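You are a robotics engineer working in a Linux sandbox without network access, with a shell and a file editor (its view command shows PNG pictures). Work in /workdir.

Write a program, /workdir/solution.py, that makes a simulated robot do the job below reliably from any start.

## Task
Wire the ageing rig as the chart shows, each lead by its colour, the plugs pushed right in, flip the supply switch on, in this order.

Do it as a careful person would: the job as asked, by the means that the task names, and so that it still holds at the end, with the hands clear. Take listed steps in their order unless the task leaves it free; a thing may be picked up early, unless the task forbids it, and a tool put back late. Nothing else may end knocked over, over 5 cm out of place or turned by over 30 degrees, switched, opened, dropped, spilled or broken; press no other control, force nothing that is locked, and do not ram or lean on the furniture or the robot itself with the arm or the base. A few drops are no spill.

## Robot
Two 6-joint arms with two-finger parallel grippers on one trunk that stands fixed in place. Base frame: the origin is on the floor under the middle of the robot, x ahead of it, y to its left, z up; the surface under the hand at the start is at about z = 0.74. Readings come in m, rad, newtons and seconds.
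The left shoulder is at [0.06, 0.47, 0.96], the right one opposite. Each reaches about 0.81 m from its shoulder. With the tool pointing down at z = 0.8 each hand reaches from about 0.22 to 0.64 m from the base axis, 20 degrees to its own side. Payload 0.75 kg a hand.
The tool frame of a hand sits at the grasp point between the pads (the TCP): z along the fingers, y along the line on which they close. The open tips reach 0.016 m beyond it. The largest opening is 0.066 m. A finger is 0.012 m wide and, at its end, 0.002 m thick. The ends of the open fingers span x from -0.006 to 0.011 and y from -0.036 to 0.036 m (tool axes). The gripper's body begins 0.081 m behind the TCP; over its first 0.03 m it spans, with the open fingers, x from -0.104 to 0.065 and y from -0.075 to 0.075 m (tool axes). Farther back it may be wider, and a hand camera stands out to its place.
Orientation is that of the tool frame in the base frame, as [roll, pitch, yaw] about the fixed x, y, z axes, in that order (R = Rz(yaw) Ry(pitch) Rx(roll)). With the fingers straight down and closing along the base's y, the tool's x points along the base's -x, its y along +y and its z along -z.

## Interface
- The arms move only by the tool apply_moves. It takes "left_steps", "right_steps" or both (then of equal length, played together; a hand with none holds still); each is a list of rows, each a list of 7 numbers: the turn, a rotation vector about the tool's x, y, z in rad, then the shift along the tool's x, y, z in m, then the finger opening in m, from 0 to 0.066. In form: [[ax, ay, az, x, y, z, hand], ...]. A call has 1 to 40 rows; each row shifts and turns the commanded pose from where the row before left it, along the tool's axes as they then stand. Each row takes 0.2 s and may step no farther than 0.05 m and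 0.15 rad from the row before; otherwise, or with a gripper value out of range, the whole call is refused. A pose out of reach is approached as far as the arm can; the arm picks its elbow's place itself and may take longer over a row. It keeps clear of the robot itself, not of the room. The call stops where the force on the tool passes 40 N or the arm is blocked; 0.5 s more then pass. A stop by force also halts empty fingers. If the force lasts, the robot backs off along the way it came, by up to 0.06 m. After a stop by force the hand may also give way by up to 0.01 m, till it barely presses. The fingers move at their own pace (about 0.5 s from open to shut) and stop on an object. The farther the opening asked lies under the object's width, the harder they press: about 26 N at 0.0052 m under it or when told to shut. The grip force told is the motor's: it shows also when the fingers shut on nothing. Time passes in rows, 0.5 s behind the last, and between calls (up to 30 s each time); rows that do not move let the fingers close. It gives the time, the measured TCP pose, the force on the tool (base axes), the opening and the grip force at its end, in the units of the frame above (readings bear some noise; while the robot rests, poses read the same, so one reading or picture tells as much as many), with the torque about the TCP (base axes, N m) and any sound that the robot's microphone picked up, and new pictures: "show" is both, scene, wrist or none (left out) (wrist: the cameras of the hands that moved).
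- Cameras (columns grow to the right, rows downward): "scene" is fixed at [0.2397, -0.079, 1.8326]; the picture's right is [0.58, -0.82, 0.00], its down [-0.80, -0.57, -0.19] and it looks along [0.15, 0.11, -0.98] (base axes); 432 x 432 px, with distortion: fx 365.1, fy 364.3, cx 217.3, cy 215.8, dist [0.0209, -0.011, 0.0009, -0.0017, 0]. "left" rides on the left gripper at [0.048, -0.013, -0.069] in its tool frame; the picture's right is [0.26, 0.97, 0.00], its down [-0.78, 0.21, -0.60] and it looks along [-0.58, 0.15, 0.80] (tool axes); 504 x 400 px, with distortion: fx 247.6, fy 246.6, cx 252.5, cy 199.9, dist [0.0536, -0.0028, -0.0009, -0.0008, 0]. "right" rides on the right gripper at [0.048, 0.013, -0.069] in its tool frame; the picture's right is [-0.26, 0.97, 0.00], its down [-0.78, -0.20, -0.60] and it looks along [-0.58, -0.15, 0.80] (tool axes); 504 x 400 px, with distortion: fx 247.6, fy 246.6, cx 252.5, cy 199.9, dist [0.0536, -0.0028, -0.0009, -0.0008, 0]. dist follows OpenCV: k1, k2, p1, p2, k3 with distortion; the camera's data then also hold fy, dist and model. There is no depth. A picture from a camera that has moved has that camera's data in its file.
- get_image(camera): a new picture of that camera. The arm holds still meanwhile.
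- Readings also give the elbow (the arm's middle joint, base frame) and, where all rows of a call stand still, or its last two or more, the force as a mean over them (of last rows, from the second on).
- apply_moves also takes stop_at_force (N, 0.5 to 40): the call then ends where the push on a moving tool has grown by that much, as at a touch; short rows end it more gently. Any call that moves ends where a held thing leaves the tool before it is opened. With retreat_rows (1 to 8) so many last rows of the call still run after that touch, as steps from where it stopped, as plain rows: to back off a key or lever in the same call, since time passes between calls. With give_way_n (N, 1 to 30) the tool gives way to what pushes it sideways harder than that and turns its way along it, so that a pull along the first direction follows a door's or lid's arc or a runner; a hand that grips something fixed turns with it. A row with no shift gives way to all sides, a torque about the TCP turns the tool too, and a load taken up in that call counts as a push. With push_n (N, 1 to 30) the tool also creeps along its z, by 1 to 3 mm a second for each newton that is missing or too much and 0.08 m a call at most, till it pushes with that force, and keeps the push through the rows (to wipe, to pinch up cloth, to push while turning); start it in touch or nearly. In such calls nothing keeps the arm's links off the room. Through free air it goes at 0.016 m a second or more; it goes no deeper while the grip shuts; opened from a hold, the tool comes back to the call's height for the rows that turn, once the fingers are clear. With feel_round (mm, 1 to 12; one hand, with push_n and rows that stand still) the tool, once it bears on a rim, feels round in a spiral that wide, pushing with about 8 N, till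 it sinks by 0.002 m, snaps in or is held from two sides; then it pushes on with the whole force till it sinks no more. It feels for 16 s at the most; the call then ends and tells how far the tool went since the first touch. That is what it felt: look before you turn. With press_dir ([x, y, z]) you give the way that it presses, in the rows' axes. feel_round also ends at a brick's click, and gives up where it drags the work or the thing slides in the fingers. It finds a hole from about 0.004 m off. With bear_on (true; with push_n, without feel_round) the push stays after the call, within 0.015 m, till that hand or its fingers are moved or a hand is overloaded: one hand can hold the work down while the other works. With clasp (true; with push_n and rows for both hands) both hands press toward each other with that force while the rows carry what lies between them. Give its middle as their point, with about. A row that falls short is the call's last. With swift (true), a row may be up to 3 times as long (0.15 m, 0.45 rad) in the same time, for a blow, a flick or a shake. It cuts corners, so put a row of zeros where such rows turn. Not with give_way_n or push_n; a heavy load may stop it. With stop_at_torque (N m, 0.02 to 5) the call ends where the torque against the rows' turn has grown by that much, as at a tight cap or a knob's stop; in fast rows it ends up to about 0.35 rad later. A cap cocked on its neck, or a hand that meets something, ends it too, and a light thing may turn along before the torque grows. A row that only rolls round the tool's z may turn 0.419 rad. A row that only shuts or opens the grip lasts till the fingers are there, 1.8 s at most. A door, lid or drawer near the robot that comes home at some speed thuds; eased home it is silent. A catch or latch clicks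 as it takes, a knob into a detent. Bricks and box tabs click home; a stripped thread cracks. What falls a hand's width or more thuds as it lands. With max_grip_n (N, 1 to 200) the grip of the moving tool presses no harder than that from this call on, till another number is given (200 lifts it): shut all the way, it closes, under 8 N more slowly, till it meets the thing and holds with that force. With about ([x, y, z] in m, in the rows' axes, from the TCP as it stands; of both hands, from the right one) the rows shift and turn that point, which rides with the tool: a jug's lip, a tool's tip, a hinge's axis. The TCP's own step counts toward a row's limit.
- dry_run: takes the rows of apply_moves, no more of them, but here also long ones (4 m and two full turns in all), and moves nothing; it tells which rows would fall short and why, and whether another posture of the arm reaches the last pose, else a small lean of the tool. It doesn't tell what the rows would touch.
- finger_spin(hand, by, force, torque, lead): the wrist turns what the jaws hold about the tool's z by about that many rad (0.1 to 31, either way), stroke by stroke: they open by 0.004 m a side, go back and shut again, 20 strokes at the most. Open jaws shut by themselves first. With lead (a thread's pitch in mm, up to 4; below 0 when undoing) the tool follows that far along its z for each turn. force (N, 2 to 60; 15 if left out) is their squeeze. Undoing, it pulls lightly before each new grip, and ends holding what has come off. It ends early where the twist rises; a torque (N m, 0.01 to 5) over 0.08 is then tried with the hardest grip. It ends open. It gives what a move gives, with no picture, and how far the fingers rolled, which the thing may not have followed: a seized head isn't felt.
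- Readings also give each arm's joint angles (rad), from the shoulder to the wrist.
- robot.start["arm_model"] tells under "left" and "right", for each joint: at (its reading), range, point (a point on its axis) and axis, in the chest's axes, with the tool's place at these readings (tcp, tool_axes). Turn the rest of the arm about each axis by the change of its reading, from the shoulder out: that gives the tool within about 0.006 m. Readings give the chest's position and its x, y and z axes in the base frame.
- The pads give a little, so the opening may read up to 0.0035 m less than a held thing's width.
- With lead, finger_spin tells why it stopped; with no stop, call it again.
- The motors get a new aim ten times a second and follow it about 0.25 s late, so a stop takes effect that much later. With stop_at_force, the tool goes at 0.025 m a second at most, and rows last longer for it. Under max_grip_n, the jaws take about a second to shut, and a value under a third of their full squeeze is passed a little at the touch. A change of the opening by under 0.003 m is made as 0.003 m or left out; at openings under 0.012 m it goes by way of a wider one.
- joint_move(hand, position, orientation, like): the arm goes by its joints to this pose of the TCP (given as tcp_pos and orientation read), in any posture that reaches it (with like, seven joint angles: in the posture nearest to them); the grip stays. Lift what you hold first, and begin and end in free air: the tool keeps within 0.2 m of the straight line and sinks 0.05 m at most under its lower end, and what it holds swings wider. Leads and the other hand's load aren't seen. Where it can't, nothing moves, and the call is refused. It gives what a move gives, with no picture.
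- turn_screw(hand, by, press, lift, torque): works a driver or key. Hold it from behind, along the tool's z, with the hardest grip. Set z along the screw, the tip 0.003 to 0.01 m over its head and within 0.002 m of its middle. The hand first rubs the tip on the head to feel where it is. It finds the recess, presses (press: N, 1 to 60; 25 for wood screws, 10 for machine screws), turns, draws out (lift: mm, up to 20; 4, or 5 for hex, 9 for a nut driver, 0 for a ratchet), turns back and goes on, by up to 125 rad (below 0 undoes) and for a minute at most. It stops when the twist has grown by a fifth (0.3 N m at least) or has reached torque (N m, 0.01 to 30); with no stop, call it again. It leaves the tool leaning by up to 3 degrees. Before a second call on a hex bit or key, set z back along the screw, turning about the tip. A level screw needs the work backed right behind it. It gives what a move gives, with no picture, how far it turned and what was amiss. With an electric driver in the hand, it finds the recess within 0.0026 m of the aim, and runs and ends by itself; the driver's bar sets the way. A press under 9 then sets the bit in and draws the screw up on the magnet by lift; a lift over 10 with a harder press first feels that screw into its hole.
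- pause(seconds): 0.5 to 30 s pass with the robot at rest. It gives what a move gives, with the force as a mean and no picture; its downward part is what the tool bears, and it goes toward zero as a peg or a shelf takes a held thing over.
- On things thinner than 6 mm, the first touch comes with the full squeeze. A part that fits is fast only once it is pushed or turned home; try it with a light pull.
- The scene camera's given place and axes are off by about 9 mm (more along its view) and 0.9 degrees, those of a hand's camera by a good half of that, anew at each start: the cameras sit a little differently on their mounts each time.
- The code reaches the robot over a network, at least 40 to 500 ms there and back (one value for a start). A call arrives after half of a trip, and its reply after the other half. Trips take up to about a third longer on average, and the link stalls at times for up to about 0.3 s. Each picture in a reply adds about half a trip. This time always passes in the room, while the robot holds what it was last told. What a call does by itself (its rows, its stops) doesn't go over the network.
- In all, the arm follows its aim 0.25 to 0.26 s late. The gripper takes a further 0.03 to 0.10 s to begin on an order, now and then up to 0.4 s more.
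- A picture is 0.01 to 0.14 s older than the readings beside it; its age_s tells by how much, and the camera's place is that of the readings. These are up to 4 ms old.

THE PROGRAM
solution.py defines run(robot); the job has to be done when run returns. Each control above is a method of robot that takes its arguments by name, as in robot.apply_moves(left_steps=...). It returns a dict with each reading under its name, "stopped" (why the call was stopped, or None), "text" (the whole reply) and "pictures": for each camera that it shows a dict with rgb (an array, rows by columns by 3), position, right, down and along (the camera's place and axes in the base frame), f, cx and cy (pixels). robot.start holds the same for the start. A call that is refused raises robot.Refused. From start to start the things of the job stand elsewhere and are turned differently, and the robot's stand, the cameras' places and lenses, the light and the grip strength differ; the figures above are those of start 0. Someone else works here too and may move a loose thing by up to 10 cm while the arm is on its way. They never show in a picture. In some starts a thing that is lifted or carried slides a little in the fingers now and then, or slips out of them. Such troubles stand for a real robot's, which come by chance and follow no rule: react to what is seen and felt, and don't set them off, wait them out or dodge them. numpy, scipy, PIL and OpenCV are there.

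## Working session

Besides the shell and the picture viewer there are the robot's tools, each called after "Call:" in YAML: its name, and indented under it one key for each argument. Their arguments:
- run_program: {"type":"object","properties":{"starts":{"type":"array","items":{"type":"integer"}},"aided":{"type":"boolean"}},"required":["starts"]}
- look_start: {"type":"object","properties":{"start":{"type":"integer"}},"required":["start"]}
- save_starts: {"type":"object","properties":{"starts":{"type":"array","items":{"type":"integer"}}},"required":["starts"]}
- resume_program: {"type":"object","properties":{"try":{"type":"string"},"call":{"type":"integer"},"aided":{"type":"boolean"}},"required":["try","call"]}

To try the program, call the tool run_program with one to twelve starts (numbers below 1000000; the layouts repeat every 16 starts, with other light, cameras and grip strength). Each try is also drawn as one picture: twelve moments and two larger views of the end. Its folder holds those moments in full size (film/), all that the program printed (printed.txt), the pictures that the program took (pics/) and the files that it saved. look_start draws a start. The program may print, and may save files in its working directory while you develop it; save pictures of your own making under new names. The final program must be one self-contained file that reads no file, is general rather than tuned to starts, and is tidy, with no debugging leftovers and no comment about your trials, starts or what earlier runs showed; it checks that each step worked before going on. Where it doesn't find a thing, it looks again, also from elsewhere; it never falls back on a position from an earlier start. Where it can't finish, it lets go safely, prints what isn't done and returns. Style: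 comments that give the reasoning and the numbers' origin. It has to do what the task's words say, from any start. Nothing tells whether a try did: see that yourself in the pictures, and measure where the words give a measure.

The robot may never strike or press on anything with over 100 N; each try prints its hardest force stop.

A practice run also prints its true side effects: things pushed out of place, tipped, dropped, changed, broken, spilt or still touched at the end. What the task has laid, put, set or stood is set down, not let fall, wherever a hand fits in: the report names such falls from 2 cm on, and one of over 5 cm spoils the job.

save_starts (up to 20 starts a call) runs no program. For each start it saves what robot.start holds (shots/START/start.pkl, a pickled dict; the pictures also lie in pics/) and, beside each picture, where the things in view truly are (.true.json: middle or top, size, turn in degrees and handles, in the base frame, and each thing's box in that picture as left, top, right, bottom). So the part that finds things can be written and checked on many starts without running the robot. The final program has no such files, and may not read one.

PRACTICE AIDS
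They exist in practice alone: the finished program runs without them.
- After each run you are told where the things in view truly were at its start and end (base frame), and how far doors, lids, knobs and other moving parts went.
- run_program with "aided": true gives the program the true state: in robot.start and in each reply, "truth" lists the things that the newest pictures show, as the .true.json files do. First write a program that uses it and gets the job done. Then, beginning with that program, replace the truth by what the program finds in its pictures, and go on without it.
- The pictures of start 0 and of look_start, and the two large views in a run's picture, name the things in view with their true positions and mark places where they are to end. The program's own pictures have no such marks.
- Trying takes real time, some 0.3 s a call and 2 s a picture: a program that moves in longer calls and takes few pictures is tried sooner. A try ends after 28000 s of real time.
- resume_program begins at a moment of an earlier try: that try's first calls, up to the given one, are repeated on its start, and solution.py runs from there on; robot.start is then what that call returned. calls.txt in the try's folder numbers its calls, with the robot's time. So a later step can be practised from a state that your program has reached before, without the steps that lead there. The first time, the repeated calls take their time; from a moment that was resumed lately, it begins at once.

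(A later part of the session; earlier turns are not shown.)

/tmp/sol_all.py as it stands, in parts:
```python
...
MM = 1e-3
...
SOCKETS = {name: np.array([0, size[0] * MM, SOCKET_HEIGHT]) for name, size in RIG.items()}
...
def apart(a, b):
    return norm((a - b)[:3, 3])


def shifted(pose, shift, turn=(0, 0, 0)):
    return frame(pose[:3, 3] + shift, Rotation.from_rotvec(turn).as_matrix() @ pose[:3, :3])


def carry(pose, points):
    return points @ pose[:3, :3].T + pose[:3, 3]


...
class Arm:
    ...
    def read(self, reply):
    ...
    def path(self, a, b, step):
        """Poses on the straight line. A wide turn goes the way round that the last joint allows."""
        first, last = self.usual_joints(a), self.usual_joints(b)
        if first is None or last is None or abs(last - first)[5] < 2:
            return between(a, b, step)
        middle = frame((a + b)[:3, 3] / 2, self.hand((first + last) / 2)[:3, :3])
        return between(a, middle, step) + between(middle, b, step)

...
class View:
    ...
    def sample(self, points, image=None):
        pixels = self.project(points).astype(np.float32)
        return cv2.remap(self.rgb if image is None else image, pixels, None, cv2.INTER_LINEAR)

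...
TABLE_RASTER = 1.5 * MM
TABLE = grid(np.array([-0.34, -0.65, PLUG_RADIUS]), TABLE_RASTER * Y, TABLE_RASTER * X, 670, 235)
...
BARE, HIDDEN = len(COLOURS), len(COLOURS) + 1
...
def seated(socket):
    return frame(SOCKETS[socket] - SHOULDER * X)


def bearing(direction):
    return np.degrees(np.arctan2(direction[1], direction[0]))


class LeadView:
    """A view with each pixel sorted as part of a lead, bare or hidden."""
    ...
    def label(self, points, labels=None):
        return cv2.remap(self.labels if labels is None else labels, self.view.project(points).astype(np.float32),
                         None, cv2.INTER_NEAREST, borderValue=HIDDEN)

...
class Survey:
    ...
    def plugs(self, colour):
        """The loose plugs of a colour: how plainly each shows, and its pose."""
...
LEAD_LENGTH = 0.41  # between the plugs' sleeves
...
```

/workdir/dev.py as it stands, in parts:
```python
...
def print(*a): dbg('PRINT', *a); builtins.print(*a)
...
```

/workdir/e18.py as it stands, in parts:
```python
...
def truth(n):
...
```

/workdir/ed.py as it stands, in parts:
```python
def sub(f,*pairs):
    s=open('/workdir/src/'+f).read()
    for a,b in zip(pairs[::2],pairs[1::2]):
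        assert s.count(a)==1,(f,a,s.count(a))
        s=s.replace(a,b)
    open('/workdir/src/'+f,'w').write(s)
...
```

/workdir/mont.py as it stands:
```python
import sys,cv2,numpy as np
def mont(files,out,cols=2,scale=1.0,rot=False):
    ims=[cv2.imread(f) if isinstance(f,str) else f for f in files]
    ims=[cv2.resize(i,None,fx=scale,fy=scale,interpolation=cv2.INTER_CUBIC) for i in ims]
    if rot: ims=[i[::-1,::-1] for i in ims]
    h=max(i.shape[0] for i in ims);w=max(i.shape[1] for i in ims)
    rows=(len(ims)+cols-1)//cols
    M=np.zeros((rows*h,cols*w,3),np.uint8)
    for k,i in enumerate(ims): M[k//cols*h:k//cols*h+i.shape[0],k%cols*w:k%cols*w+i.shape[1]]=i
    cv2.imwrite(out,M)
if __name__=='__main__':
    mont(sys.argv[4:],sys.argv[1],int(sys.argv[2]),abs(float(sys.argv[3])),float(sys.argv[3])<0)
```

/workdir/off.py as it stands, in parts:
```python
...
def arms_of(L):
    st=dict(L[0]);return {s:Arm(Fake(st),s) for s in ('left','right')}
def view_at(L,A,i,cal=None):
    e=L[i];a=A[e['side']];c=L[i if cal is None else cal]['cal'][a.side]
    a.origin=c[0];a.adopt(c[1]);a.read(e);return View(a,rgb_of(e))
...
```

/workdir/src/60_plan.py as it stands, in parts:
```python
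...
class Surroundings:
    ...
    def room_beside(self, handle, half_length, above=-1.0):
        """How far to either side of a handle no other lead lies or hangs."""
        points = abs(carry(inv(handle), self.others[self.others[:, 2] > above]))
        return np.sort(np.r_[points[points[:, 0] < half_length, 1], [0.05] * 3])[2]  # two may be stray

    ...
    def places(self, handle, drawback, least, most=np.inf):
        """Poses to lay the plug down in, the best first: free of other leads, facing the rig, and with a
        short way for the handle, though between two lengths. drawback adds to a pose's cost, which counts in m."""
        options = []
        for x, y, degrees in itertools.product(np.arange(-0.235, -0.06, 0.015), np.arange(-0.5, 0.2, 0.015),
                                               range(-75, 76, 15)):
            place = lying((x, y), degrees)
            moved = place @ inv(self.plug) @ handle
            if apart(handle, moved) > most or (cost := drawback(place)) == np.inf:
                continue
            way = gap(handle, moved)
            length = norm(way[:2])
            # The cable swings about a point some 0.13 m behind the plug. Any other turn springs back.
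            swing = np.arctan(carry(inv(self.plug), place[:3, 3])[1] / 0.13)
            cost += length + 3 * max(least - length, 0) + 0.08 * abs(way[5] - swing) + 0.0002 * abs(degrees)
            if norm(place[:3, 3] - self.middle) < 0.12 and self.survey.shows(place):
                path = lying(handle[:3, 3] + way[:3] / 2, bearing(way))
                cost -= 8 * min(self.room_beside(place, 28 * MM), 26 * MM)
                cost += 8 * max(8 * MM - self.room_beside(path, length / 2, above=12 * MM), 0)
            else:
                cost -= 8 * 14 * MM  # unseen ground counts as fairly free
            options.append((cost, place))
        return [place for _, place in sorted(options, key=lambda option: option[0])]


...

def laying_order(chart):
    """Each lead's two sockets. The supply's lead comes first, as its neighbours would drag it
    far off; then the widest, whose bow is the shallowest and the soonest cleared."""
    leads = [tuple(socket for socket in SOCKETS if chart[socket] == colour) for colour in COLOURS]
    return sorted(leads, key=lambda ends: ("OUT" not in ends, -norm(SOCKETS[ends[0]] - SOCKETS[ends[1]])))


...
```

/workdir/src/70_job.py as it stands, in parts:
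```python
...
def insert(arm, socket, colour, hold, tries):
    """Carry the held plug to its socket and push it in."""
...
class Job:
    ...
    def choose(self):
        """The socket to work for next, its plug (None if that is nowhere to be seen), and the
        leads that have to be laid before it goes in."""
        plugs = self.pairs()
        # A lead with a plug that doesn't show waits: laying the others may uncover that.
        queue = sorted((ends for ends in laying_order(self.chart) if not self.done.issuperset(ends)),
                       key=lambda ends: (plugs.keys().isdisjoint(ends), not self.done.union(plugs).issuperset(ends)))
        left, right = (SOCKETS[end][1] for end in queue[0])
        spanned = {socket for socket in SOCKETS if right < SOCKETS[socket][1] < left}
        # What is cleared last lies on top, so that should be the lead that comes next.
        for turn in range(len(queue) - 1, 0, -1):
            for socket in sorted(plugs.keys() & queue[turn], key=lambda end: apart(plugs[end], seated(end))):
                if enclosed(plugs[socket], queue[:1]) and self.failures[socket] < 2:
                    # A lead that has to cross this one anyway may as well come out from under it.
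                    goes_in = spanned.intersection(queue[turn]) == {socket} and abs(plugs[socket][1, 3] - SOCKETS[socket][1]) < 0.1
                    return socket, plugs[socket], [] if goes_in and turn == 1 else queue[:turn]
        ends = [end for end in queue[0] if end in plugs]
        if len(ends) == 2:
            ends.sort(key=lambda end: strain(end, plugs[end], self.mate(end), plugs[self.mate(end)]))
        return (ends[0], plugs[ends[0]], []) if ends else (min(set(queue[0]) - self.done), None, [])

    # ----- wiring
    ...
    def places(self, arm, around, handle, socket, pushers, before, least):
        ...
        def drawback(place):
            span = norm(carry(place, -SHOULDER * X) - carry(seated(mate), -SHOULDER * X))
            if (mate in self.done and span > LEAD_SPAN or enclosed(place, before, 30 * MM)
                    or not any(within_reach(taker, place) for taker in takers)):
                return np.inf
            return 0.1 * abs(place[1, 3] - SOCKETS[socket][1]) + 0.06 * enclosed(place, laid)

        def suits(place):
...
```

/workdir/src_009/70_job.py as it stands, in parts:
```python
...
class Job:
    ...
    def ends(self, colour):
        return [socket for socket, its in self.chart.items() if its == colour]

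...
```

```bash
cd /workdir && cat src/50_leads.py && cat e18.py && cat e17.py && cat ed.py && cat seq.py
```

```text
# ---------------------------------------------------------------- finding the leads

def lathed(*profile):
    """Points on a solid of revolution about x, from pairs of x and radius in mm."""
    return MM * np.array([[x, radius * np.cos(angle), radius * np.sin(angle)]
                          for x, radius in profile for angle in np.radians(range(0, 360, 10))])


# A plug, measured in pictures. Its frame sits in the middle of its body, with x along the pin.
PLUG_RADIUS, SHOULDER, PIN_LENGTH, CABLE_RADIUS = 6.5 * MM, 13 * MM, 10 * MM, 2 * MM
BODY = lathed((13, 5.2), (11.5, 6.4), (-10, 6.4), (-13, 5.2))
SLEEVE = lathed((-13, 4), (-23, 2.6))
# The supply, the dimmer and the lamps' box.
BOXES = [block((0, 84), span, (0, 72)) for span in ((81, 190), (-215, 35), (-500, -260))]
# The table before the rig, at the height of a lying plug's axis.
TABLE_RASTER = 1.5 * MM
TABLE = grid(np.array([-0.34, -0.65, PLUG_RADIUS]), TABLE_RASTER * Y, TABLE_RASTER * X, 670, 235)
# What a pixel shows if it isn't a lead.
BARE, HIDDEN = len(COLOURS), len(COLOURS) + 1


def lying(at, degrees):
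    """A plug that lies flat on the table."""
    return twist([at[0], at[1], PLUG_RADIUS, 0, 0, np.radians(degrees)])


def seated(socket):
    return frame(SOCKETS[socket] - SHOULDER * X)


def bearing(direction):
    return np.degrees(np.arctan2(direction[1], direction[0]))


class LeadView:
    """A view with each pixel sorted as part of a lead, bare or hidden."""

    def __init__(self, view):
        self.view, rgb = view, cv2.GaussianBlur(view.rgb, (0, 0), 0.7)
        fingers = view.covered(view.finger(1)) | view.covered(view.finger(-1))
        boxes = [view.covered(box) for box in BOXES]
        table = ~(fingers | np.any(boxes, axis=0))
        neutral = np.median(rgb[table], axis=0)
        self.tints = tint(rgb, neutral)
        self.brightness = ((rgb + 10) / (neutral + 10)).mean(axis=2)

        # White shows as 1.45 to 1.8 times the brightness of the table around it, but for a shaded rim.
        grey = table & (abs(self.tints) < 0.15)
        around = cv2.blur(grey * self.brightness, (71, 71)) / (cv2.blur(grey * 1.0, (71, 71)) + 1e-6)
        index = colour_index(self.tints, 0.45)
        index[grown(grey & (self.brightness > 1.17 * around), 1) & (index < 0)] = COLOURS.index("white")
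        self.labels = np.where(index < 0, BARE, index).astype(np.uint8)
        self.labels[fingers | boxes[1] & (index == COLOURS.index("blue"))] = HIDDEN

    def label(self, points, labels=None):
        return cv2.remap(self.labels if labels is None else labels, self.view.project(points).astype(np.float32),
                         None, cv2.INTER_NEAREST, borderValue=HIDDEN)

    def share_shown(self, plug):
        """How much of a plug that lay here would be in sight."""
        return (self.label(carry(plug, BODY)[None]) != HIDDEN).mean()

    def amount(self, colour):
        """How much each pixel looks like this lead: about 1 more on it than beside it."""
        if colour == "white":
            return (2 * self.brightness * np.clip(1 - abs(self.tints), 0, 1)).astype(np.float32)
        ratio = self.tints / TINTS[colour]
        return np.clip(ratio.real - abs(ratio.imag), 0, 1.1).astype(np.float32)


def outline(view, plug):
    """Points of a plug's visible outline, one a mm, with outward steps of 1 mm in the picture."""
    per_mm = MM / view.pixel_size(plug[:3, 3])
    near_finger = view.covered(view.finger(-view.arm.sign, 0.35), 1)
    points, steps = [], []
    for part, other in ((BODY, SLEEVE), (SLEEVE, BODY)):
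        pixels = view.project(carry(plug, part)).astype(np.float32)
        ring = cv2.convexHull(pixels, returnPoints=False)[:, 0]
        ring = np.r_[ring, ring[0]]
        edges = np.diff(pixels[ring], axis=0)
        run = np.r_[0, np.cumsum(norm(edges, axis=1))]
        hidden = near_finger | view.covered(carry(plug, other), 0)
        for place in np.interp(np.arange(0, run[-1] - 0.01, per_mm), run, range(len(run))):
            k = int(place)
            point = part[ring[k]] + (place - k) * (part[ring[k + 1]] - part[ring[k]])
            column, row = (pixels[ring[k]] + (place - k) * edges[k]).round().astype(int)
            if 0 <= row < hidden.shape[0] and 0 <= column < hidden.shape[1] and not hidden[row, column]:
                points.append(point)
                steps.append(edges[k, ::-1] * [1, -1] * per_mm / norm(edges[k]))
    return np.reshape(points, (-1, 3)), np.reshape(steps, (-1, 2))


def fit_plug(sights, colour, plug, spread, in_hand=False):
    """The pose near a guess at which the plug's outline lies best on the edges of its colour,
    and the mean contrast along it. spread is how far the guess may be off: mm along the
    plug's axes, then degrees about them. The search narrows a cloud of candidates."""
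    spread = np.r_[MM * np.array(spread[:3]), np.radians(spread[3:])]
    amounts = [sight.amount(colour) for sight in sights]
    random, middle, scatter = np.random.default_rng(0), np.zeros(6), np.eye(6)
    finest = max(0.6, 1.2 * sights[0].view.pixel_size(plug[:3, 3]) / MM)
    for reach in np.geomspace(2.5, finest, 14):
        tries = middle + random.normal(size=(300, 6)) @ np.linalg.cholesky(scatter).T
        poses, contrasts = plug @ twist(tries * spread), [np.zeros((300, 1))]
        for sight, amount in zip(sights, amounts):
            points, steps = outline(sight.view, plug @ twist(middle * spread))
            if len(points):
                pixels = sight.view.project(points @ poses[:, :3, :3].mT + poses[:, None, :3, 3])
                inner, outer = (cv2.remap(amount, (pixels + way * reach * steps).astype(np.float32), None,
                                          cv2.INTER_LINEAR, borderMode=cv2.BORDER_REPLICATE) for way in (-1, 1))
                # In the fingers' shade white is barely lighter or darker than the table behind it.
                contrasts.append(np.tanh(2.5 * abs(inner - outer) if in_hand and colour == "white" else inner - outer))
        contrasts = np.hstack(contrasts)
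        best = np.argsort((tries ** 2).sum(axis=1) / 2 - contrasts.sum(axis=1))[:25]
        middle, scatter = tries[best].mean(axis=0), np.cov(tries[best].T) + 0.4 * scatter
    return plug @ twist(middle * spread), contrasts[best].mean()


def plug_pattern(degrees):
    """A plug from above: its colour counts on the body and the start of the cable, and counts
    against it beside and before the body."""
    offsets = grid(-20 * (X + Y), Y, X, 41, 41) * TABLE_RASTER / MM
    along, aside = offsets @ heading(degrees), abs(offsets @ heading(degrees + 90))
    body = (abs(along) < 12) & (aside > 2) & (aside < 5.5)
    tail = (along < -14) & (along > -29) & (aside < 1.6)
    free = (abs(along) < 14) & (abs(aside - 10) < 1.5) | (abs(along - 21) < 4) & (aside < 6)
    return (0.7 * body / body.sum() + 0.3 * tail / tail.sum() - free / free.sum()).astype(np.float32)


class Survey:
    """What some views from above show of the leads on the table."""

    def __init__(self, views, taken):
        self.sights = [LeadView(view) for view in views]
        maps = []
        for sight in self.sights:
            labels = sight.labels.copy()
            for socket in taken:
                labels[sight.view.covered(carry(seated(socket), np.r_[BODY, SLEEVE]), 1)] = HIDDEN
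            maps.append(sight.label(TABLE, labels))
        self.maps = np.array(maps)

    def shows(self, plug):
        """Whether some view would show all of a plug that lay here."""
        return any(sight.share_shown(plug) == 1 for sight in self.sights)

    def plugs(self, colour):
        """The loose plugs of a colour: how plainly each shows, and its pose."""
        own = (self.maps == COLOURS.index(colour)).sum(axis=0)
        bare = (self.maps == BARE).sum(axis=0)
        # Where other things hide the table in every view, the colour is as likely as not.
        share = ((own + 0.1) / (own + bare + 0.2)).astype(np.float32)
        thick = cv2.erode(share, cv2.getStructuringElement(cv2.MORPH_ELLIPSE, (7, 7))) > 0.3
        thick &= cv2.blur((own > 0) * 1.0, (13, 13)) > 0.2
        thick &= ~grown(cv2.blur(share, (21, 21)) > 0.68, 12)  # a plug fills under half of 30 by 30 mm
        windows = np.lib.stride_tricks.sliding_window_view(np.pad(share, 20), (41, 41))[thick]
        headings = range(-180, 180, 10)
        scores = np.tensordot(windows, [plug_pattern(degrees) for degrees in headings], ([1, 2], [1, 2]))
        places, found = TABLE[thick], []
        while (score := scores.max(initial=0)) > 0.45:  # a plug in full view scores 0.7 to 0.9
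            place, turn = np.unravel_index(scores.argmax(), scores.shape)
            rough = lying(places[place], headings[turn])
            scores[(abs(carry(inv(rough), places)) < [0.032, 0.009, 1]).all(axis=1)] = 0
            sights = [sight for sight in self.sights if sight.share_shown(rough) > 0.5]
            if sights:
                plug, contrast = fit_plug(sights, colour, rough, (2, 2, 0, 0, 0, 8))
                if contrast > 0.27:  # plugs give 0.35 to 0.6, bunched cables and other things about 0.2
                    found.append((score + contrast, plug))
        return found

    def course(self, colour, socket):
        """Points along a lead, from its far end to the end at this socket. The far end is the
        point of its colour that takes the most short steps to get to."""
        seen = (self.maps == COLOURS.index(colour)).any(axis=0) & (TABLE[..., 0] < 0)
        points = np.vstack([SOCKETS[socket], TABLE[::2, ::2][cv2.blur(seen * 1.0, (3, 3))[::2, ::2] > 0.5]])
        steps = norm((points - points[:, None])[..., :2], axis=2) / MM
        steps[1:][steps[1:] > 30] = 0  # no step; other leads seldom hide more than 30 mm of it
        _, previous = dijkstra(steps ** 2, indices=0, return_predecessors=True)
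        ways = [[index] for index in range(len(points))]
        for way in ways:
            while way[-1] > 0:
                way.append(previous[way[-1]])
        return points[max(ways, key=len)]

    def room_beside(self, colour, piece):
        """How far to either side of a piece of cable the table is bare in all views. It has to be
        so over 36 mm, since on a shorter stretch another cable may hide right under this one."""
        own = (self.maps == COLOURS.index(colour)).any(axis=0)
        other = ((self.maps < BARE) & (self.maps != COLOURS.index(colour))).any(axis=0)
        along, aside, _ = abs(carry(inv(piece), TABLE[own | other])).T
        return np.sort(np.r_[aside[(along < 18 * MM) & (other[own | other] | (aside > 6 * MM))], [0.05] * 3])[2]

    def cloud(self, spot):
        """Points on the leads within 0.13 m of a spot, and their colours' indices. A point
        counts where two views show one colour and none shows bare ground. That leaves a
        streak of 20 mm or so upright through each cable, whose middle is its height."""
        ground = grid(spot * [1, 1, 0] - 0.13 * (X + Y), 1.5 * MM * Y, 1.5 * MM * X, 174, 174)
        heights = np.arange(-8, 65, 4) * MM
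        labels = np.array([[sight.label(ground + height * Z) for height in heights] for sight in self.sights])
        possible = (labels != BARE).all(axis=0) & (ground[..., 0] < 0)
        points, indices = [], []
        for index in range(len(COLOURS)):
            filled = possible & ((labels == index).sum(axis=0) >= 2)
            columns = (filled.sum(axis=0) >= 2) & filled[heights > 0].any(axis=0)
            filled = filled[:, columns]
            points.append(ground[columns] + np.outer(heights @ filled / filled.sum(axis=0), Z))
            indices += [index] * len(points[-1])
        return np.vstack(points), np.array(indices)


def trace_tail(plug, points):
    """Poses along the first 0.11 m of cable behind a plug, from the points of its colour."""
    at, way, length, tail = carry(plug, -22 * MM * X), plug[:3, 0], 0, []
    while length < 0.11:
        # Crossing cables may hide up to 35 mm, over which this one bends by 55 degrees and rises.
        reach, behind = norm((at - points)[:, :2], axis=1), (at - points) @ way
        follows = (abs(reach - 21 * MM) < 16.5 * MM) & (behind > 0.57 * reach) & (points[:, 2] < at[2] + 16 * MM + reach)
        if follows.sum() < 7:
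            break
        then = np.median(points[follows][(2 * reach - behind)[follows].argsort()[:7]], axis=0)
        way = heading(bearing(at - then + 6 * MM * way))
        at, length = then, length + norm((then - at)[:2])
        tail.append(frame(at, lying(at, bearing(way))[:3, :3]))
    return tail


from rp import *
def truth(n):
    T={}
    for f in glob.glob(f'shots/{n}/pics/*.true.json')+glob.glob(f'shots/{n+16}/pics/*.true.json'):
        j=json.load(open(f));j=j if isinstance(j,list) else j.get('things',j)
        for t in j:
            c=np.array(t.get('centre',t.get('middle')))-ORG
            l=T.setdefault(t['name'],[])
            if all(norm(c-o)>.01 for o in l): l.append(c)
    out={}
    for col in COLOURS:
        ps=T.get(col+' plug',[]);h=bearing(np.mean(ps,axis=0)-T[col+' lead'][0]) if len(ps)==2 else 0
        out[col]=[(1,lying(p,h)) for p in ps]
    return out
class S:
    def shows(s,p): return True
for n in range(16):
    job=Job(Fake(shot(n)));job.chart=CH;job.loose=truth(n);o=[]
    if sum(map(len,job.loose.values()))<10: o.append('(missing)')
    for a in job.arms: a.origin=ORG;a.adopt(a.unknowns)
    for _ in range(20):
        if len(job.done)==10: break
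        s,p,before=job.choose()
        if p is not None: job.forget(CH[s],p)
        if not before: job.done.add(s);o.append(s);continue
        ar=Surroundings.__new__(Surroundings);ar.survey=S();ar.plug=p;ar.middle=np.minimum(p[:3,3],[-.125,1,1])
        ar.others=np.vstack([carry(q,np.outer(np.arange(-.19,.02,.001),X)) for l in job.loose.values() for _,q in l])
        pushers=[a for a in job.by_nearness(SOCKETS[s]) if hand_on_socket(a,s) is not None];t=time.time()
        pl=next(job.places(pushers[0],ar,p,s,pushers,before,.015),None)
        if pl is None: o.append(s+'!');job.failures[s]+=1;continue
        job.loose[CH[s]].append((1,pl));f=lambda q:"%.0f,%.0f,%.0f"%(q[0,3]*1e3,q[1,3]*1e3,bearing(q[:3,0]));o.append(f"[{s} {f(p)}>{f(pl)}]")
    print(n,*o,flush=True)
from rp import *
ims=[]
LE=[('OUT','IN'),('1','B'),('2','A'),('3','D'),('4','C')]
for a,b in LE:
    r=cable_route(seated(a),seated(b));d=norm(np.diff(r,axis=0),axis=1);print(a,b,'len',d.sum().round(3),'apex',r[:,0].min().round(3),'centroid',np.average((r[1:,0]+r[:-1,0])/2,weights=d).round(3))
for run,near in(('017_start78',500),('017_start80',330),('017_start88',340),('017_start80',212)):
    L=log(run);A=arms_of(L);I=[i for i,e in enumerate(L) if e['tag'].startswith('overlook') and e['pictures']];I=sorted(I,key=lambda i:abs(i-near))[:7];I=[i for i in I if abs(i-I[0])<12];print(run,I)
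    st=[]
    for i in I:
        v=view_at(L,A,i);T=TABLE+.008*Z;im=v.sample(T);im[LeadView(v).label(T)==HIDDEN]=np.nan;st.append(im)
    im=bgr(np.nan_to_num(np.nanmedian(st,axis=0)))
    for a,b in LE:
        for p in cable_route(seated(a),seated(b)): cv2.circle(im,(int((p[1]+.65)/TABLE_RASTER),int((p[0]+.34)/TABLE_RASTER)),1,(255,0,255))
    ims.append(im[::-1,::-1])
mont(ims,'v/a.png',2,1.2)
def sub(f,*pairs):
    s=open('/workdir/src/'+f).read()
    for a,b in zip(pairs[::2],pairs[1::2]):
        assert s.count(a)==1,(f,a,s.count(a))
        s=s.replace(a,b)
    open('/workdir/src/'+f,'w').write(s)
def span(f,a,b,new):
    """replace from the start of a up to (not including) b"""
    s=open('/workdir/src/'+f).read();assert s.count(a)==1,(a,s.count(a))
    i=s.index(a);j=s.index(b,i+1) if b else len(s)
    open('/workdir/src/'+f,'w').write(s[:i]+new+s[j:])
import sys
for run in sys.argv[1:]:
    lines=[l.split() for l in open(f'runs/{run}/out.txt')]
    asides={int(w[0]):w for w in lines if len(w)>2 and w[2]=='aside'}
    o=[(w[3]+w[4][0]+('*' if int(w[0]) in asides else '') if w[2]=='connect' else '!'+w[0]) for w in lines if len(w)>2 and (w[2]=='connect' or w[1]=='PRINT')]
    print(run[9:],*o[:44])
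```

```bash
cd /workdir && sed -n '/the order of the plugs/,$p' src_017b/60_plan.py && sed -n '/# ----- choosing/,/# ----- wiring/p' src_017b/70_job.py && ls runs | tail -30
```

```text
# ---------------------------------------------------------------- the order of the plugs

def cable_route(a, b):
    """Roughly the bow in which a lead lies between two plugs, as a cubic curve."""
    ends = [carry(plug, -23 * MM * X) for plug in (a, b)]
    bulge = 0.6 * np.sqrt(max(LEAD_LENGTH ** 2 - norm(ends[0] - ends[1]) ** 2, 0.01))
    t = np.linspace(0, 1, 60)[:, None]
    return ((1 - t) ** 3 * ends[0] + 3 * t * (1 - t) ** 2 * (ends[0] - bulge * a[:3, 0])
            + 3 * t * t * (1 - t) * (ends[1] - bulge * b[:3, 0]) + t ** 3 * ends[1])


def best_order(plugs, mates, done, failures):
    """The order in which to bring these loose plugs to their sockets so that as few as possible
    lie under a cable when their turn comes. Short ways and untroubled sockets come early."""

    def pose(socket, is_in):
        if is_in:
            return seated(socket)
        # A plug that has not been seen lies beside its mate, most likely.
        return plugs[socket] if socket in plugs else shifted(
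            plugs.get(mates[socket], seated(mates[socket])), 0.075 * np.sign(SOCKETS[socket] - SOCKETS[mates[socket]]))

    @functools.cache
    def cover(socket, end, end_is_in, mate_is_in):
        route = cable_route(pose(end, end_is_in), pose(mates[end], mate_is_in))[:30]  # this end's half
        doubt = 0.025 if end_is_in or mate_is_in else 0.015
        return np.exp(-(norm((route - plugs[socket][:3, 3])[:, :2], axis=1).min() / doubt) ** 2)

    @functools.cache
    def strain(socket):
        """What speaks against a lead's first end going here. A lead that is laid across itself
        curls up, and one that is spread wide drags its other plug about."""
        span = SOCKETS[socket] - pose(mates[socket], False)[:3, 3]
        spread = span[1] * np.sign(SOCKETS[socket] - SOCKETS[mates[socket]])[1]
        return 3 * (spread < 0.015) + 5 * max(norm(span) - 0.28, 0)

    @functools.cache
    def rest(taken):
        options = []
        for socket in sorted(plugs.keys() - taken):
            cost, order = rest(taken | {socket})
            cost += sum(cover(socket, end, end in taken, mates[end] in taken) for end in mates if end != socket)
            cost += 0 if mates[socket] in taken else strain(socket)
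            # The supply's lead comes first, or a neighbour that is linked with it drags it far off.
            cost += len(order) * (0.05 * norm(plugs[socket][:3, 3] - SOCKETS[socket])
                                  + 1.5 * (failures[socket] // 3) - 2 * (socket in ("OUT", "IN")))
            options.append((cost, [socket] + order))
        return min(options, default=(0, []))

    return rest(frozenset(done))[1]


    # ----- choosing

    def pairs(self):
        """The loose plug for each open socket, as far as known: a lead's left plug goes left."""
        plugs = {}
        for colour, sightings in self.loose.items():
            loose = [plug for _, plug in sightings]
            plugs.update(min((list(zip(sockets, loose)) for sockets in itertools.permutations(self.open_ends(colour))),
                             key=lambda pairs: sum((SOCKETS[socket][1] - plug[1, 3]) ** 2 for socket, plug in pairs)))
        return plugs

    def choose(self):
        """The socket to do next, and its plug. Sockets whose plugs are nowhere to be seen come last."""
        if not self.pairs():
            self.search()
        plugs = self.pairs()
        if not plugs:
            return min(sorted(self.chart.keys() - self.done), key=self.failures.__getitem__), None
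        order = best_order(plugs, {socket: self.mate(socket) for socket in self.chart}, self.done, self.failures)
        note("order", *order)
        return order[0], plugs[order[0]]

    # ----- wiring
012_start58
012_start59
012_start61
012_start62
013_start64
013_start65
013_start66
013_start67
013_start68
013_start69
013_start70
013_start71
013_start72
013_start73
013_start74
013_start75
015_start74
016_start73
017_start102
017_start105
017_start106
017_start76
017_start77
017_start78
017_start79
017_start80
017_start86
017_start88
017_start89
017_start90
```

```bash
cd /workdir && cat rp.py off.py | head -90; time python e18.py
```

```text
"""rebuild calibration and views from the pictures of a try that has no log"""
from d16 import *
import json,os
class Replay:
    def __init__(s,run):
        s.run=run;s.job=Job(Fake(shot(int(run.split('start')[1]))));s.job.chart=CH
        s.A=dict(left=s.job.left,right=s.job.right)
        s.files={int(os.path.basename(f)[:3]):f for f in sorted(glob.glob(f'runs/{run}/pics/*.json')) if not os.path.basename(f).startswith('000')}
        c=f'runs/{run}/cal.pkl'
        if not os.path.exists(c):
            for side,a in s.A.items():
                it=iter([k for k,f in s.files.items() if side in f])
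                a.look=lambda *g,**o:s.view(next(it))
                calibrate(a)
            pickle.dump({k:(a.origin,a.unknowns) for k,a in s.A.items()},open(c,'wb'))
        for k,(o,u) in pickle.load(open(c,'rb')).items(): s.A[k].origin=o;s.A[k].adopt(u)
    def view(s,k,opening=WIDE_OPEN):
        f=s.files[k];a=s.A['left' if 'left' in f else 'right'];p=json.load(open(f))
        tool=frame(p['position'],a.square([p[n] for n in('right','down','along')]))@inv(a.nominal_mount)
        ahead=tool[:3,3]-a.points[0];sw=np.arctan2(ahead[1],ahead[0])*a.axes[0,2]
        a.q=a.invert_chain(tool,np.array([sw,.5,1.5,0,1.2,sw]));a.opening=opening
        return View(a,cv2.imread(f[:-4]+'png')[...,::-1])
def top(v,c,R=.13,n=330,z=.008):
    k=2*R/n;return bgr(v.sample(grid(np.array([c[0]+R,c[1]+R,z]),-k*Y,-k*X,n,n)))
if __name__=='__main__':
    ims=[]
    for run,ks,c in(('013_start73',(441,442,443,403,404),(-.07,-.2)),('013_start74',(311,312,314,359,360,361,362,363,365,375),(-.07,-.2))):
        R=Replay(run);print({k:a.origin for k,a in R.A.items()})
        for k in ks: ims.append(top(R.view(k),c,.1,380));cv2.putText(ims[-1],str(k),(5,20),0,.6,(255,0,255),2)
    mont(ims,'v/a.png',5,1)
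"""offline helpers: load src, replay logged replies"""
import pickle,glob,sys,time,copy
src=''.join(open(f).read() for f in sorted(glob.glob('/workdir/src/*.py')))
open('/tmp/sol_all.py','w').write(src)
exec(compile(src,'/tmp/sol_all.py','exec'))
from mont import mont
def note(*a): print(*a)
def keep(*a): pass
np.set_printoptions(precision=4, suppress=True, linewidth=170)
ORG=np.array([.532,.105,.74])
class Fake:
    def __init__(s,start): s.start=start
def log(run): return pickle.load(open(f'runs/{run}/log.pkl','rb'))
def shot(n): return pickle.load(open(f'shots/{n}/start.pkl','rb'))
def view_of(arm,e):
    arm.read(e); return View(arm,e['pictures'][arm.side]['rgb'])
def bgr(a): return np.ascontiguousarray(np.clip(a,0,255).astype(np.uint8)[...,::-1]) if a.ndim==3 else cv2.cvtColor(np.clip(a,0,255).astype(np.uint8),cv2.COLOR_GRAY2BGR)
def log2(run):
    L=log(run)
    return L
def rgb_of(e,cam=None):
    r=e['pictures'][cam or e['side']]['rgb']
    return r if r.ndim==3 else cv2.imdecode(r,1)
def arms_of(L):
    st=dict(L[0]);return {s:Arm(Fake(st),s) for s in ('left','right')}
def view_at(L,A,i,cal=None):
    e=L[i];a=A[e['side']];c=L[i if cal is None else cal]['cal'][a.side]
    a.origin=c[0];a.adopt(c[1]);a.read(e);return View(a,rgb_of(e))
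def sheet(L,I,out='v/a.png',cols=4,scale=.8):
    ims=[]
    for i in I:
        if L[i]['side'] in L[i]['pictures']:
            im=bgr(rgb_of(L[i])[::-1,::-1]);cv2.putText(im,f"{i} {L[i]['tag']}",(5,25),0,.7,(0,255,255),2);ims.append(im)
    mont(ims,out,cols,scale)
PAL=np.array([[0,0,255],[0,220,255],[0,200,0],[255,60,0],[255,255,255],[110,110,110],[0,0,0]],np.uint8)
def plot_around(a,size=400,R=.13):
    a=a if isinstance(a,dict) else vars(a)
    im=np.full((size,size,3),60,np.uint8);c=a['plug'][:3,3];k=size/2/R
    px=lambda p:(int(size/2-(p[1]-c[1])*k),int(size/2-(p[0]-c[0])*k))
    cv2.line(im,px([0,1]),px([0,-1]),(200,200,200))
    for n,p in SOCKETS.items(): cv2.putText(im,n,px(p),0,.5,(255,255,255))
    for p in a['others']: cv2.circle(im,px(p),1,cv2.applyColorMap(np.uint8([[np.clip(p[2]*5000+30,0,255)]]),cv2.COLORMAP_JET)[0,0].tolist(),-1)
    cv2.polylines(im,[cv2.convexHull(np.array([px(p) for p in carry(a['plug'],np.r_[BODY,SLEEVE])]))],True,(255,255,255))
    for t in a['tail']: cv2.circle(im,px(t[:3,3]),2,(255,255,255))
    return im
0 [2 -66,109,-9>-85,175,15] [A -73,38,-9>-100,-35,15] IN OUT [4 -83,-408,3>-130,-455,-15] B [1 -90,-242,15>-175,-230,30] D 3 1 4 C A 2
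1 [2 -60,-8,-21>-100,-35,-30] OUT IN [4 -128,-402,6>-160,-410,0] B [1 -134,-278,0>-175,-245,15] 3 D [A -89,-83,-21>-145,-50,-15] 1 4 C A 2
2 [2 -75,21,-28>-160,-65,-75] IN OUT [C -129,-381,-8>-175,-395,-15] [4 -118,-302,-8>-190,-290,0] B [1 -47,-172,30>-70,-110,60] 3 D 1 C 4 A 2
3 [2 -87,41,-14>-145,-65,-60] OUT IN [4 -142,-373,20>-175,-365,30] [1 -54,-162,-5>-70,-95,15] [B -60,-242,-5>-175,-260,-15] 3 D 1 B C 4 A 2
4 [2 -82,-11,-5>-100,-35,-15] OUT IN [4 -123,-391,-1>-160,-410,-15] B [1 -119,-251,19>-175,-245,30] 3 D [A -75,-91,-5>-145,-65,0] 1 4 C A 2
5 [2 -65,1,-10>-100,-35,-30] IN OUT [4 -121,-389,20>-160,-410,15] B [1 -96,-257,26>-175,-260,45] 3 D [A -79,-78,-10>-145,-50,0] 1 4 C A 2
6 [2 -128,-5,6>-145,-20,0] IN OUT [C -50,-427,-1>-85,-485,-30] [4 -48,-347,-1>-160,-410,-30] [1 -136,-282,-16>-190,-305,-30] 3 D [A -119,-85,6>-145,-65,15] B 1 4 C A 2
7 [2 -60,9,-7>-190,-5,-15] IN OUT [C -89,-437,-9>-130,-455,-15] [4 -51,-367,-9>-175,-365,-15] B 3 D [A -76,-74,-7>-100,-35,15] 1 C 4 A 2
8 [2 -85,-4,-19>-100,-35,-30] IN OUT B [1 -107,-230,-5>-175,-215,0] 3 D [A -112,-80,-19>-145,-65,-15] 1 4 C A 2
9 OUT IN [4 -133,-394,28>-160,-410,30] B [1 -61,-275,10>-175,-260,30] 3 D [A -102,-77,28>-130,-50,45] 1 4 C A 2
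10 [2 -117,-5,20>-145,-20,15] IN OUT [4 -119,-432,8>-130,-455,0] B [1 -113,-267,20>-175,-260,30] 3 D [A -103,-83,20>-145,-65,30] 1 4 C A 2
11 [2 -110,6,10>-145,-20,0] OUT IN [4 -132,-404,24>-160,-410,30] B [1 -138,-240,-9>-175,-230,0] 3 D [A -96,-73,10>-100,-35,30] 1 4 C A 2
12 [2 -120,-2,0>-115,-35,-15] OUT IN B [1 -59,-276,-19>-160,-200,0] 3 D [A -120,-82,0>-160,-80,0] 1 4 C A 2
13 [2 -114,4,-5>-190,-5,0] IN OUT [4 -67,-441,20>-85,-485,0] B [1 -47,-285,1>-175,-245,15] 3 D [A -121,-75,-5>-145,-65,0] 1 4 C A 2
14 (missing) OUT IN [4 -77,-447,16>-85,-485,0] B [1 -117,-259,23>-175,-260,30] D 3 1 4 C 2 A
15 OUT IN [C -71,-369,9>-160,-410,0] [4 -81,-289,9>-190,-290,15] B [1 -58,-253,3>-160,-185,30] 3 D [A -84,-84,24>-145,-65,45] 1 C 4 A 2
real	0m28.591s
user	0m28.723s
sys	0m0.052s
```

```bash
cd /workdir && cat > e20.py <<'E'
exec(open('e18.py').read().split('class S')[0])
for n in range(16):
    T=truth(n);print(n,' | '.join(c[0]+' '+' '.join("%.0f,%.0f"%(p[0,3]*1e3,p[1,3]*1e3) for _,p in sorted(T[c],key=lambda s:-s[1][1,3]))+(' h%.0f'%bearing(T[c][0][1][:3,0]) if T[c] else '') for c in('white','yellow','blue','red','green')))
E
python e20.py
cat > e17.py <<'E'
from rp import *
ims=[]
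LE=[('OUT','IN'),('1','B'),('2','A'),('3','D'),('4','C')]
def route(ends):
    a, b = (carry(seated(end), -23 * MM * X) for end in ends)
    depth = 0.45 * np.sqrt(max(LEAD_LENGTH ** 2 - norm(a - b) ** 2, 0.01))
    t = np.linspace(0, 1, 40)[:, None]
    return a+t*(b-a)-depth*(4*t*(1-t))**.8*X
for run,near in(('017_start78',500),('017_start80',330),('017_start88',340),('017_start80',212)):
    L=log(run);A=arms_of(L);I=[i for i,e in enumerate(L) if e['tag'].startswith('overlook') and e['pictures']];I=sorted(I,key=lambda i:abs(i-near))[:7];I=[i for i in I if abs(i-I[0])<12];print(run,I)
    st=[]
    for i in I:
        v=view_at(L,A,i);T=TABLE+.008*Z;im=v.sample(T);im[LeadView(v).label(T)==HIDDEN]=np.nan;st.append(im)
    im=bgr(np.nan_to_num(np.nanmedian(st,axis=0)))
    for e in LE:
        for p in route(e): cv2.circle(im,(int((p[1]+.65)/TABLE_RASTER),int((p[0]+.34)/TABLE_RASTER)),1,(255,0,255))
    ims.append(im[::-1,::-1])
mont(ims,'v/a.png',2,1.2)
E
python e17.py 2>&1 | grep -v Warn
```

```text
0 w -64,233 -53,155 h13 | y -66,109 -73,38 h-9 | b -159,-40 -139,-117 h14 | r -90,-242 -69,-319 h15 | g -83,-408 -79,-488 h3
1 w -92,176 -110,98 h-12 | y -60,-8 -89,-83 h-21 | b -133,-132 -156,-209 h-16 | r -134,-278 -134,-358 h0 | g -128,-402 -119,-481 h6
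2 w -68,228 -57,148 h8 | y -75,21 -113,-49 h-28 | b -173,-109 -139,-181 h26 | r -47,-172 -44,-252 h30 | g -118,-302 -129,-381 h-8
3 w -126,175 -114,97 h7 | y -87,41 -105,-35 h-14 | b -100,-126 -124,-203 h-14 | r -54,-162 -60,-242 h-5 | g -142,-373 -115,-448 h20
4 w -103,166 -112,87 h-6 | y -82,-11 -75,-91 h-5 | b -139,-97 -107,-170 h24 | r -119,-251 -93,-327 h19 | g -123,-391 -125,-471 h-1
5 w -65,184 -110,118 h-34 | y -65,1 -79,-78 h-10 | b -70,-123 -62,-202 h6 | r -96,-257 -61,-328 h26 | g -121,-389 -94,-464 h20
6 w -45,209 -66,131 h-15 | y -128,-5 -119,-85 h6 | b -118,-145 -87,-219 h22 | r -136,-282 -159,-359 h-16 | g -48,-347 -50,-427 h-1
7 w -112,53 -95,-31 h13 | y -60,9 -76,-74 h-7 | b -61,-156 -95,-229 h-24 | r -165,-239 -139,-314 h19 | g -51,-367 -89,-437 h-9
8 w -117,125 -84,52 h24 | y -85,-4 -112,-80 h-19 | b -46,-128 -74,-203 h-20 | r -107,-230 -146,-265 h-5 | g -142,-405 -183,-474 h-31
9 w -107,156 -139,82 h-24 | y -142,-7 -102,-77 h28 | b -134,-141 -154,-219 h-14 | r -61,-275 -47,-353 h10 | g -133,-394 -95,-465 h28
10 w -145,152 -116,78 h22 | y -117,-5 -103,-83 h20 | b -135,-145 -120,-223 h-4 | r -113,-267 -85,-343 h20 | g -119,-432 -109,-512 h8
11 w -126,139 -134,60 h-5 | y -110,6 -96,-73 h10 | b -69,-181 -59,-261 h7 | r -138,-240 -149,-319 h-9 | g -132,-404 -99,-477 h24
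12 w -74,183 -55,106 h14 | y -120,-2 -120,-82 h0 | b -57,-92 -78,-169 h-2 | r -59,-276 -85,-352 h-19 | g -153,-420 -109,-487 h33
13 w -82,50 -77,-30 h3 | y -114,4 -121,-75 h-5 | b -80,-162 -58,-239 h16 | r -47,-285 -46,-364 h1 | g -67,-441 -39,-516 h20
14 w -66,130 -97,56 h-23 | y -61,-16 h0 | b -148,-40 -137,-120 h8 | r -117,-259 -84,-332 h23 | g -77,-447 -55,-524 h16
15 w -123,156 -137,77 h-10 | y -118,-11 -84,-84 h24 | b -140,-133 -112,-208 h21 | r -58,-253 -48,-320 h3 | g -81,-289 -71,-369 h9
  im=bgr(np.nan_to_num(np.nanmedian(st,axis=0)))
017_start78 [457, 456, 455, 454, 452, 451, 450]
017_start80 [335, 336, 337]
017_start88 [31, 30, 29, 28]
017_start80 [315, 316, 317, 318, 320, 321, 322]
```

View /workdir/v/a.png

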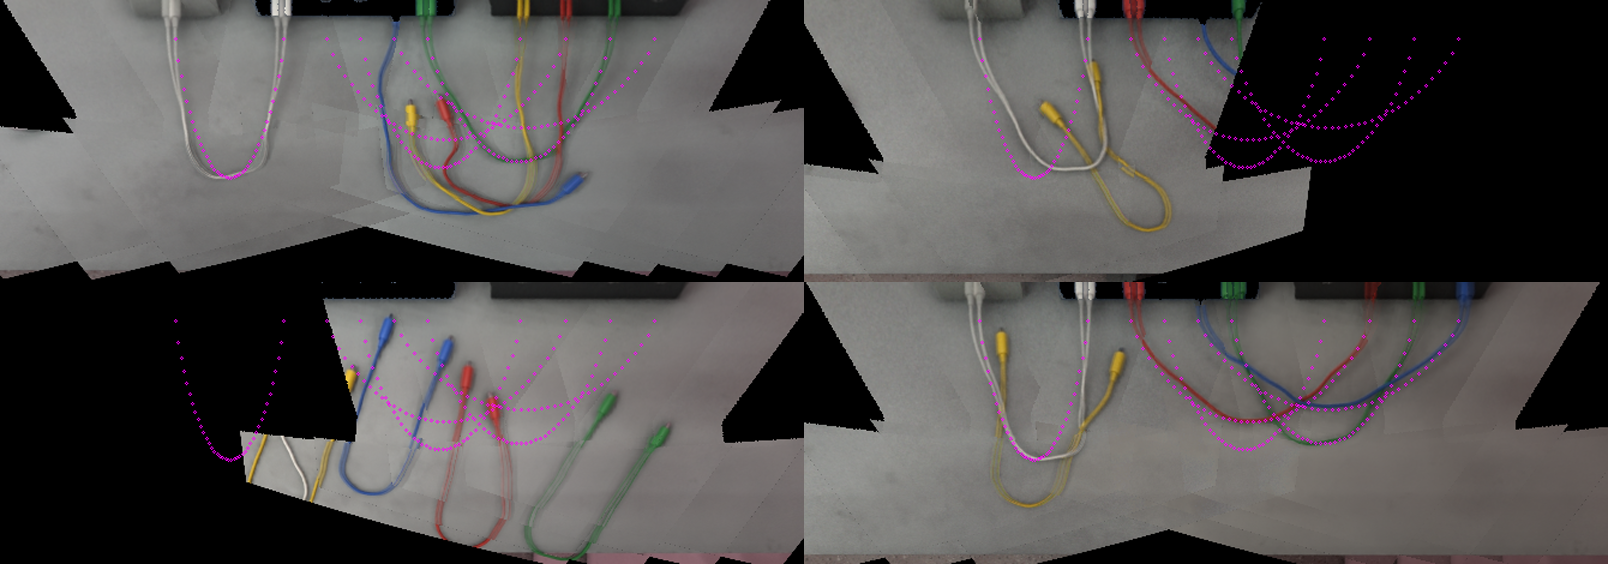

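```bash
cd /workdir && cat > /tmp/p.py <<'E'
import sys;sys.path.insert(0,'/workdir')
from ed import *
span('60_plan.py','@functools.cache\ndef bow','def laying_order','''@functools.cache
def bow(ends):
    """The outline (in mm) of the ground that a lead between two sockets encloses. The curve's
    shape is taken from pictures of the cables, which it follows to about 10 mm."""
    a, b = (carry(seated(end), -23 * MM * X) for end in ends)
    depth = 0.45 * np.sqrt(max(LEAD_LENGTH ** 2 - norm(a - b) ** 2, 0.01))
    t = np.linspace(0, 1, 40)[:, None]
    cable = a + t * (b - a) - (4 * t * (1 - t)) ** 0.75 * depth * X
    return (np.vstack([SOCKETS[ends[0]], cable, SOCKETS[ends[1]]])[:, :2] / MM).astype(np.float32)


def enclosed(plug, leads, margin=12 * MM):
    """Whether a plug lies in the bow of one of these leads, or within a margin of it."""
    return any(cv2.pointPolygonTest(bow(ends), plug[:2, 3] / MM, True) * MM > -margin for ends in leads)


''')
span('60_plan.py','def strain(','','''def in_turn(ends, plugs):
    """Those of a lead's two sockets that have a loose plug in plugs, the one to begin with first."""

    def strain(socket):
        """A lead that is laid across itself curls up, and one that is spread wide drags its other plug about."""
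        mate = ends[socket == ends[0]]
        span = SOCKETS[socket] - plugs.get(mate, seated(mate))[:3, 3]
        spread = span[1] * np.sign(SOCKETS[socket] - SOCKETS[mate])[1]
        return 3 * (spread < 0.02) + 5 * max(norm(span) - 0.28, 0) + 0.05 * apart(seated(socket), plugs[socket])

    return sorted((socket for socket in ends if socket in plugs), key=strain)


''')
sub('60_plan.py','''                cost += 8 * max(8 * MM - self.room_beside(path, length / 2, above=12 * MM), 0)
''','''                cost += sum(8 * max(8 * MM - self.room_beside(path, length / 2, above), 0) for above in (0, 12 * MM))
''')
sub('70_job.py','''            for socket in sorted(plugs.keys() & queue[turn], key=lambda end: apart(plugs[end], seated(end))):
''','''            for socket in in_turn(queue[turn], plugs):
''','''        ends = [end for end in queue[0] if end in plugs]
        if len(ends) == 2:
            ends.sort(key=lambda end: strain(end, plugs[end], self.mate(end), plugs[self.mate(end)]))
        return (ends[0], plugs[ends[0]], []) if ends else (min(set(queue[0]) - self.done), None, [])
''','''        socket = (in_turn(queue[0], plugs) or sorted(set(queue[0]) - self.done))[0]
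        return socket, plugs.get(socket), []
''','''            return 0.1 * abs(place[1, 3] - SOCKETS[socket][1]) + 0.06 * enclosed(place, laid)
''','''            # The lead's other plug may have to find room beside this one.
            beside = shifted(place, 0.06 * np.sign(SOCKETS[mate] - SOCKETS[socket]))
            return (0.3 * abs(place[1, 3] - SOCKETS[socket][1]) + 0.06 * enclosed(place, laid)
                    + 0.1 * enclosed(beside, before, 25 * MM))
''')
E
python /tmp/p.py && python e18.py
```

```text
0 [A -73,38,-9>-145,-80,-30] [2 -66,109,-9>-130,-20,-60] IN OUT [4 -83,-408,3>-145,-410,0] B [1 -90,-242,15>-175,-230,30] D 3 1 4 C A 2
1 [2 -60,-8,-21>-130,-20,-30] OUT IN [4 -128,-402,6>-145,-410,0] B [1 -134,-278,0>-175,-245,15] 3 D [A -89,-83,-21>-130,-65,-15] 1 4 C A 2
2 [2 -75,21,-28>-85,-35,-45] IN OUT [C -129,-381,-8>-175,-395,-15] [4 -118,-302,-8>-190,-290,0] B [1 -47,-172,30>-115,-95,60] 3 D 1 C 4 A 2
3 [2 -87,41,-14>-220,25,-30] OUT IN [4 -142,-373,20>-160,-395,15] [1 -54,-162,-5>-70,-65,30] [B -60,-242,-5>-175,-260,-15] 3 D 1 B 4 C A 2
4 OUT IN [4 -123,-391,-1>-160,-395,0] B [1 -119,-251,19>-175,-245,30] 3 D [A -75,-91,-5>-100,-50,15] 1 4 C A 2
5 [2 -65,1,-10>-130,-20,-30] IN OUT [4 -121,-389,20>-145,-410,15] B [1 -96,-257,26>-175,-260,45] 3 D [A -79,-78,-10>-130,-65,0] 1 4 C A 2
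6 IN OUT [C -50,-427,-1>-160,-455,-15] [4 -48,-347,-1>-190,-305,15] [1 -136,-282,-16>-175,-215,0] 3 D B 1 C 4 A 2
7 [2 -60,9,-7>-175,-5,-15] IN OUT [C -89,-437,-9>-160,-440,-15] [4 -51,-367,-9>-145,-410,-30] B 3 D [A -76,-74,-7>-100,-50,0] 1 4 C A 2
8 [2 -85,-4,-19>-130,-20,-30] IN OUT B [1 -107,-230,-5>-175,-215,0] 3 D 1 4 C A 2
9 OUT IN [4 -133,-394,28>-145,-410,30] B [1 -61,-275,10>-175,-260,30] 3 D [A -102,-77,28>-130,-65,30] 1 4 C A 2
10 IN OUT B [1 -113,-267,20>-175,-260,30] 3 D [A -103,-83,20>-130,-65,30] 1 4 C A 2
11 [2 -110,6,10>-130,-20,0] OUT IN B [1 -138,-240,-9>-175,-230,0] 3 D [A -96,-73,10>-100,-50,15] 1 4 C A 2
12 OUT IN B [1 -59,-276,-19>-175,-230,-15] 3 D 1 4 C A 2
13 [2 -114,4,-5>-175,-5,0] IN OUT [4 -67,-441,20>-100,-470,15] B [1 -47,-285,1>-175,-335,-15] 3 D 1 4 C A 2
14 (missing) OUT IN [4 -77,-447,16>-115,-455,15] B [1 -117,-259,23>-175,-230,45] D 3 1 4 C 2 A
15 OUT IN [C -71,-369,9>-175,-410,0] [4 -81,-289,9>-190,-290,15] B [1 -58,-253,3>-175,-260,15] 3 D [A -84,-84,24>-100,-50,45] 1 C 4 A 2
```

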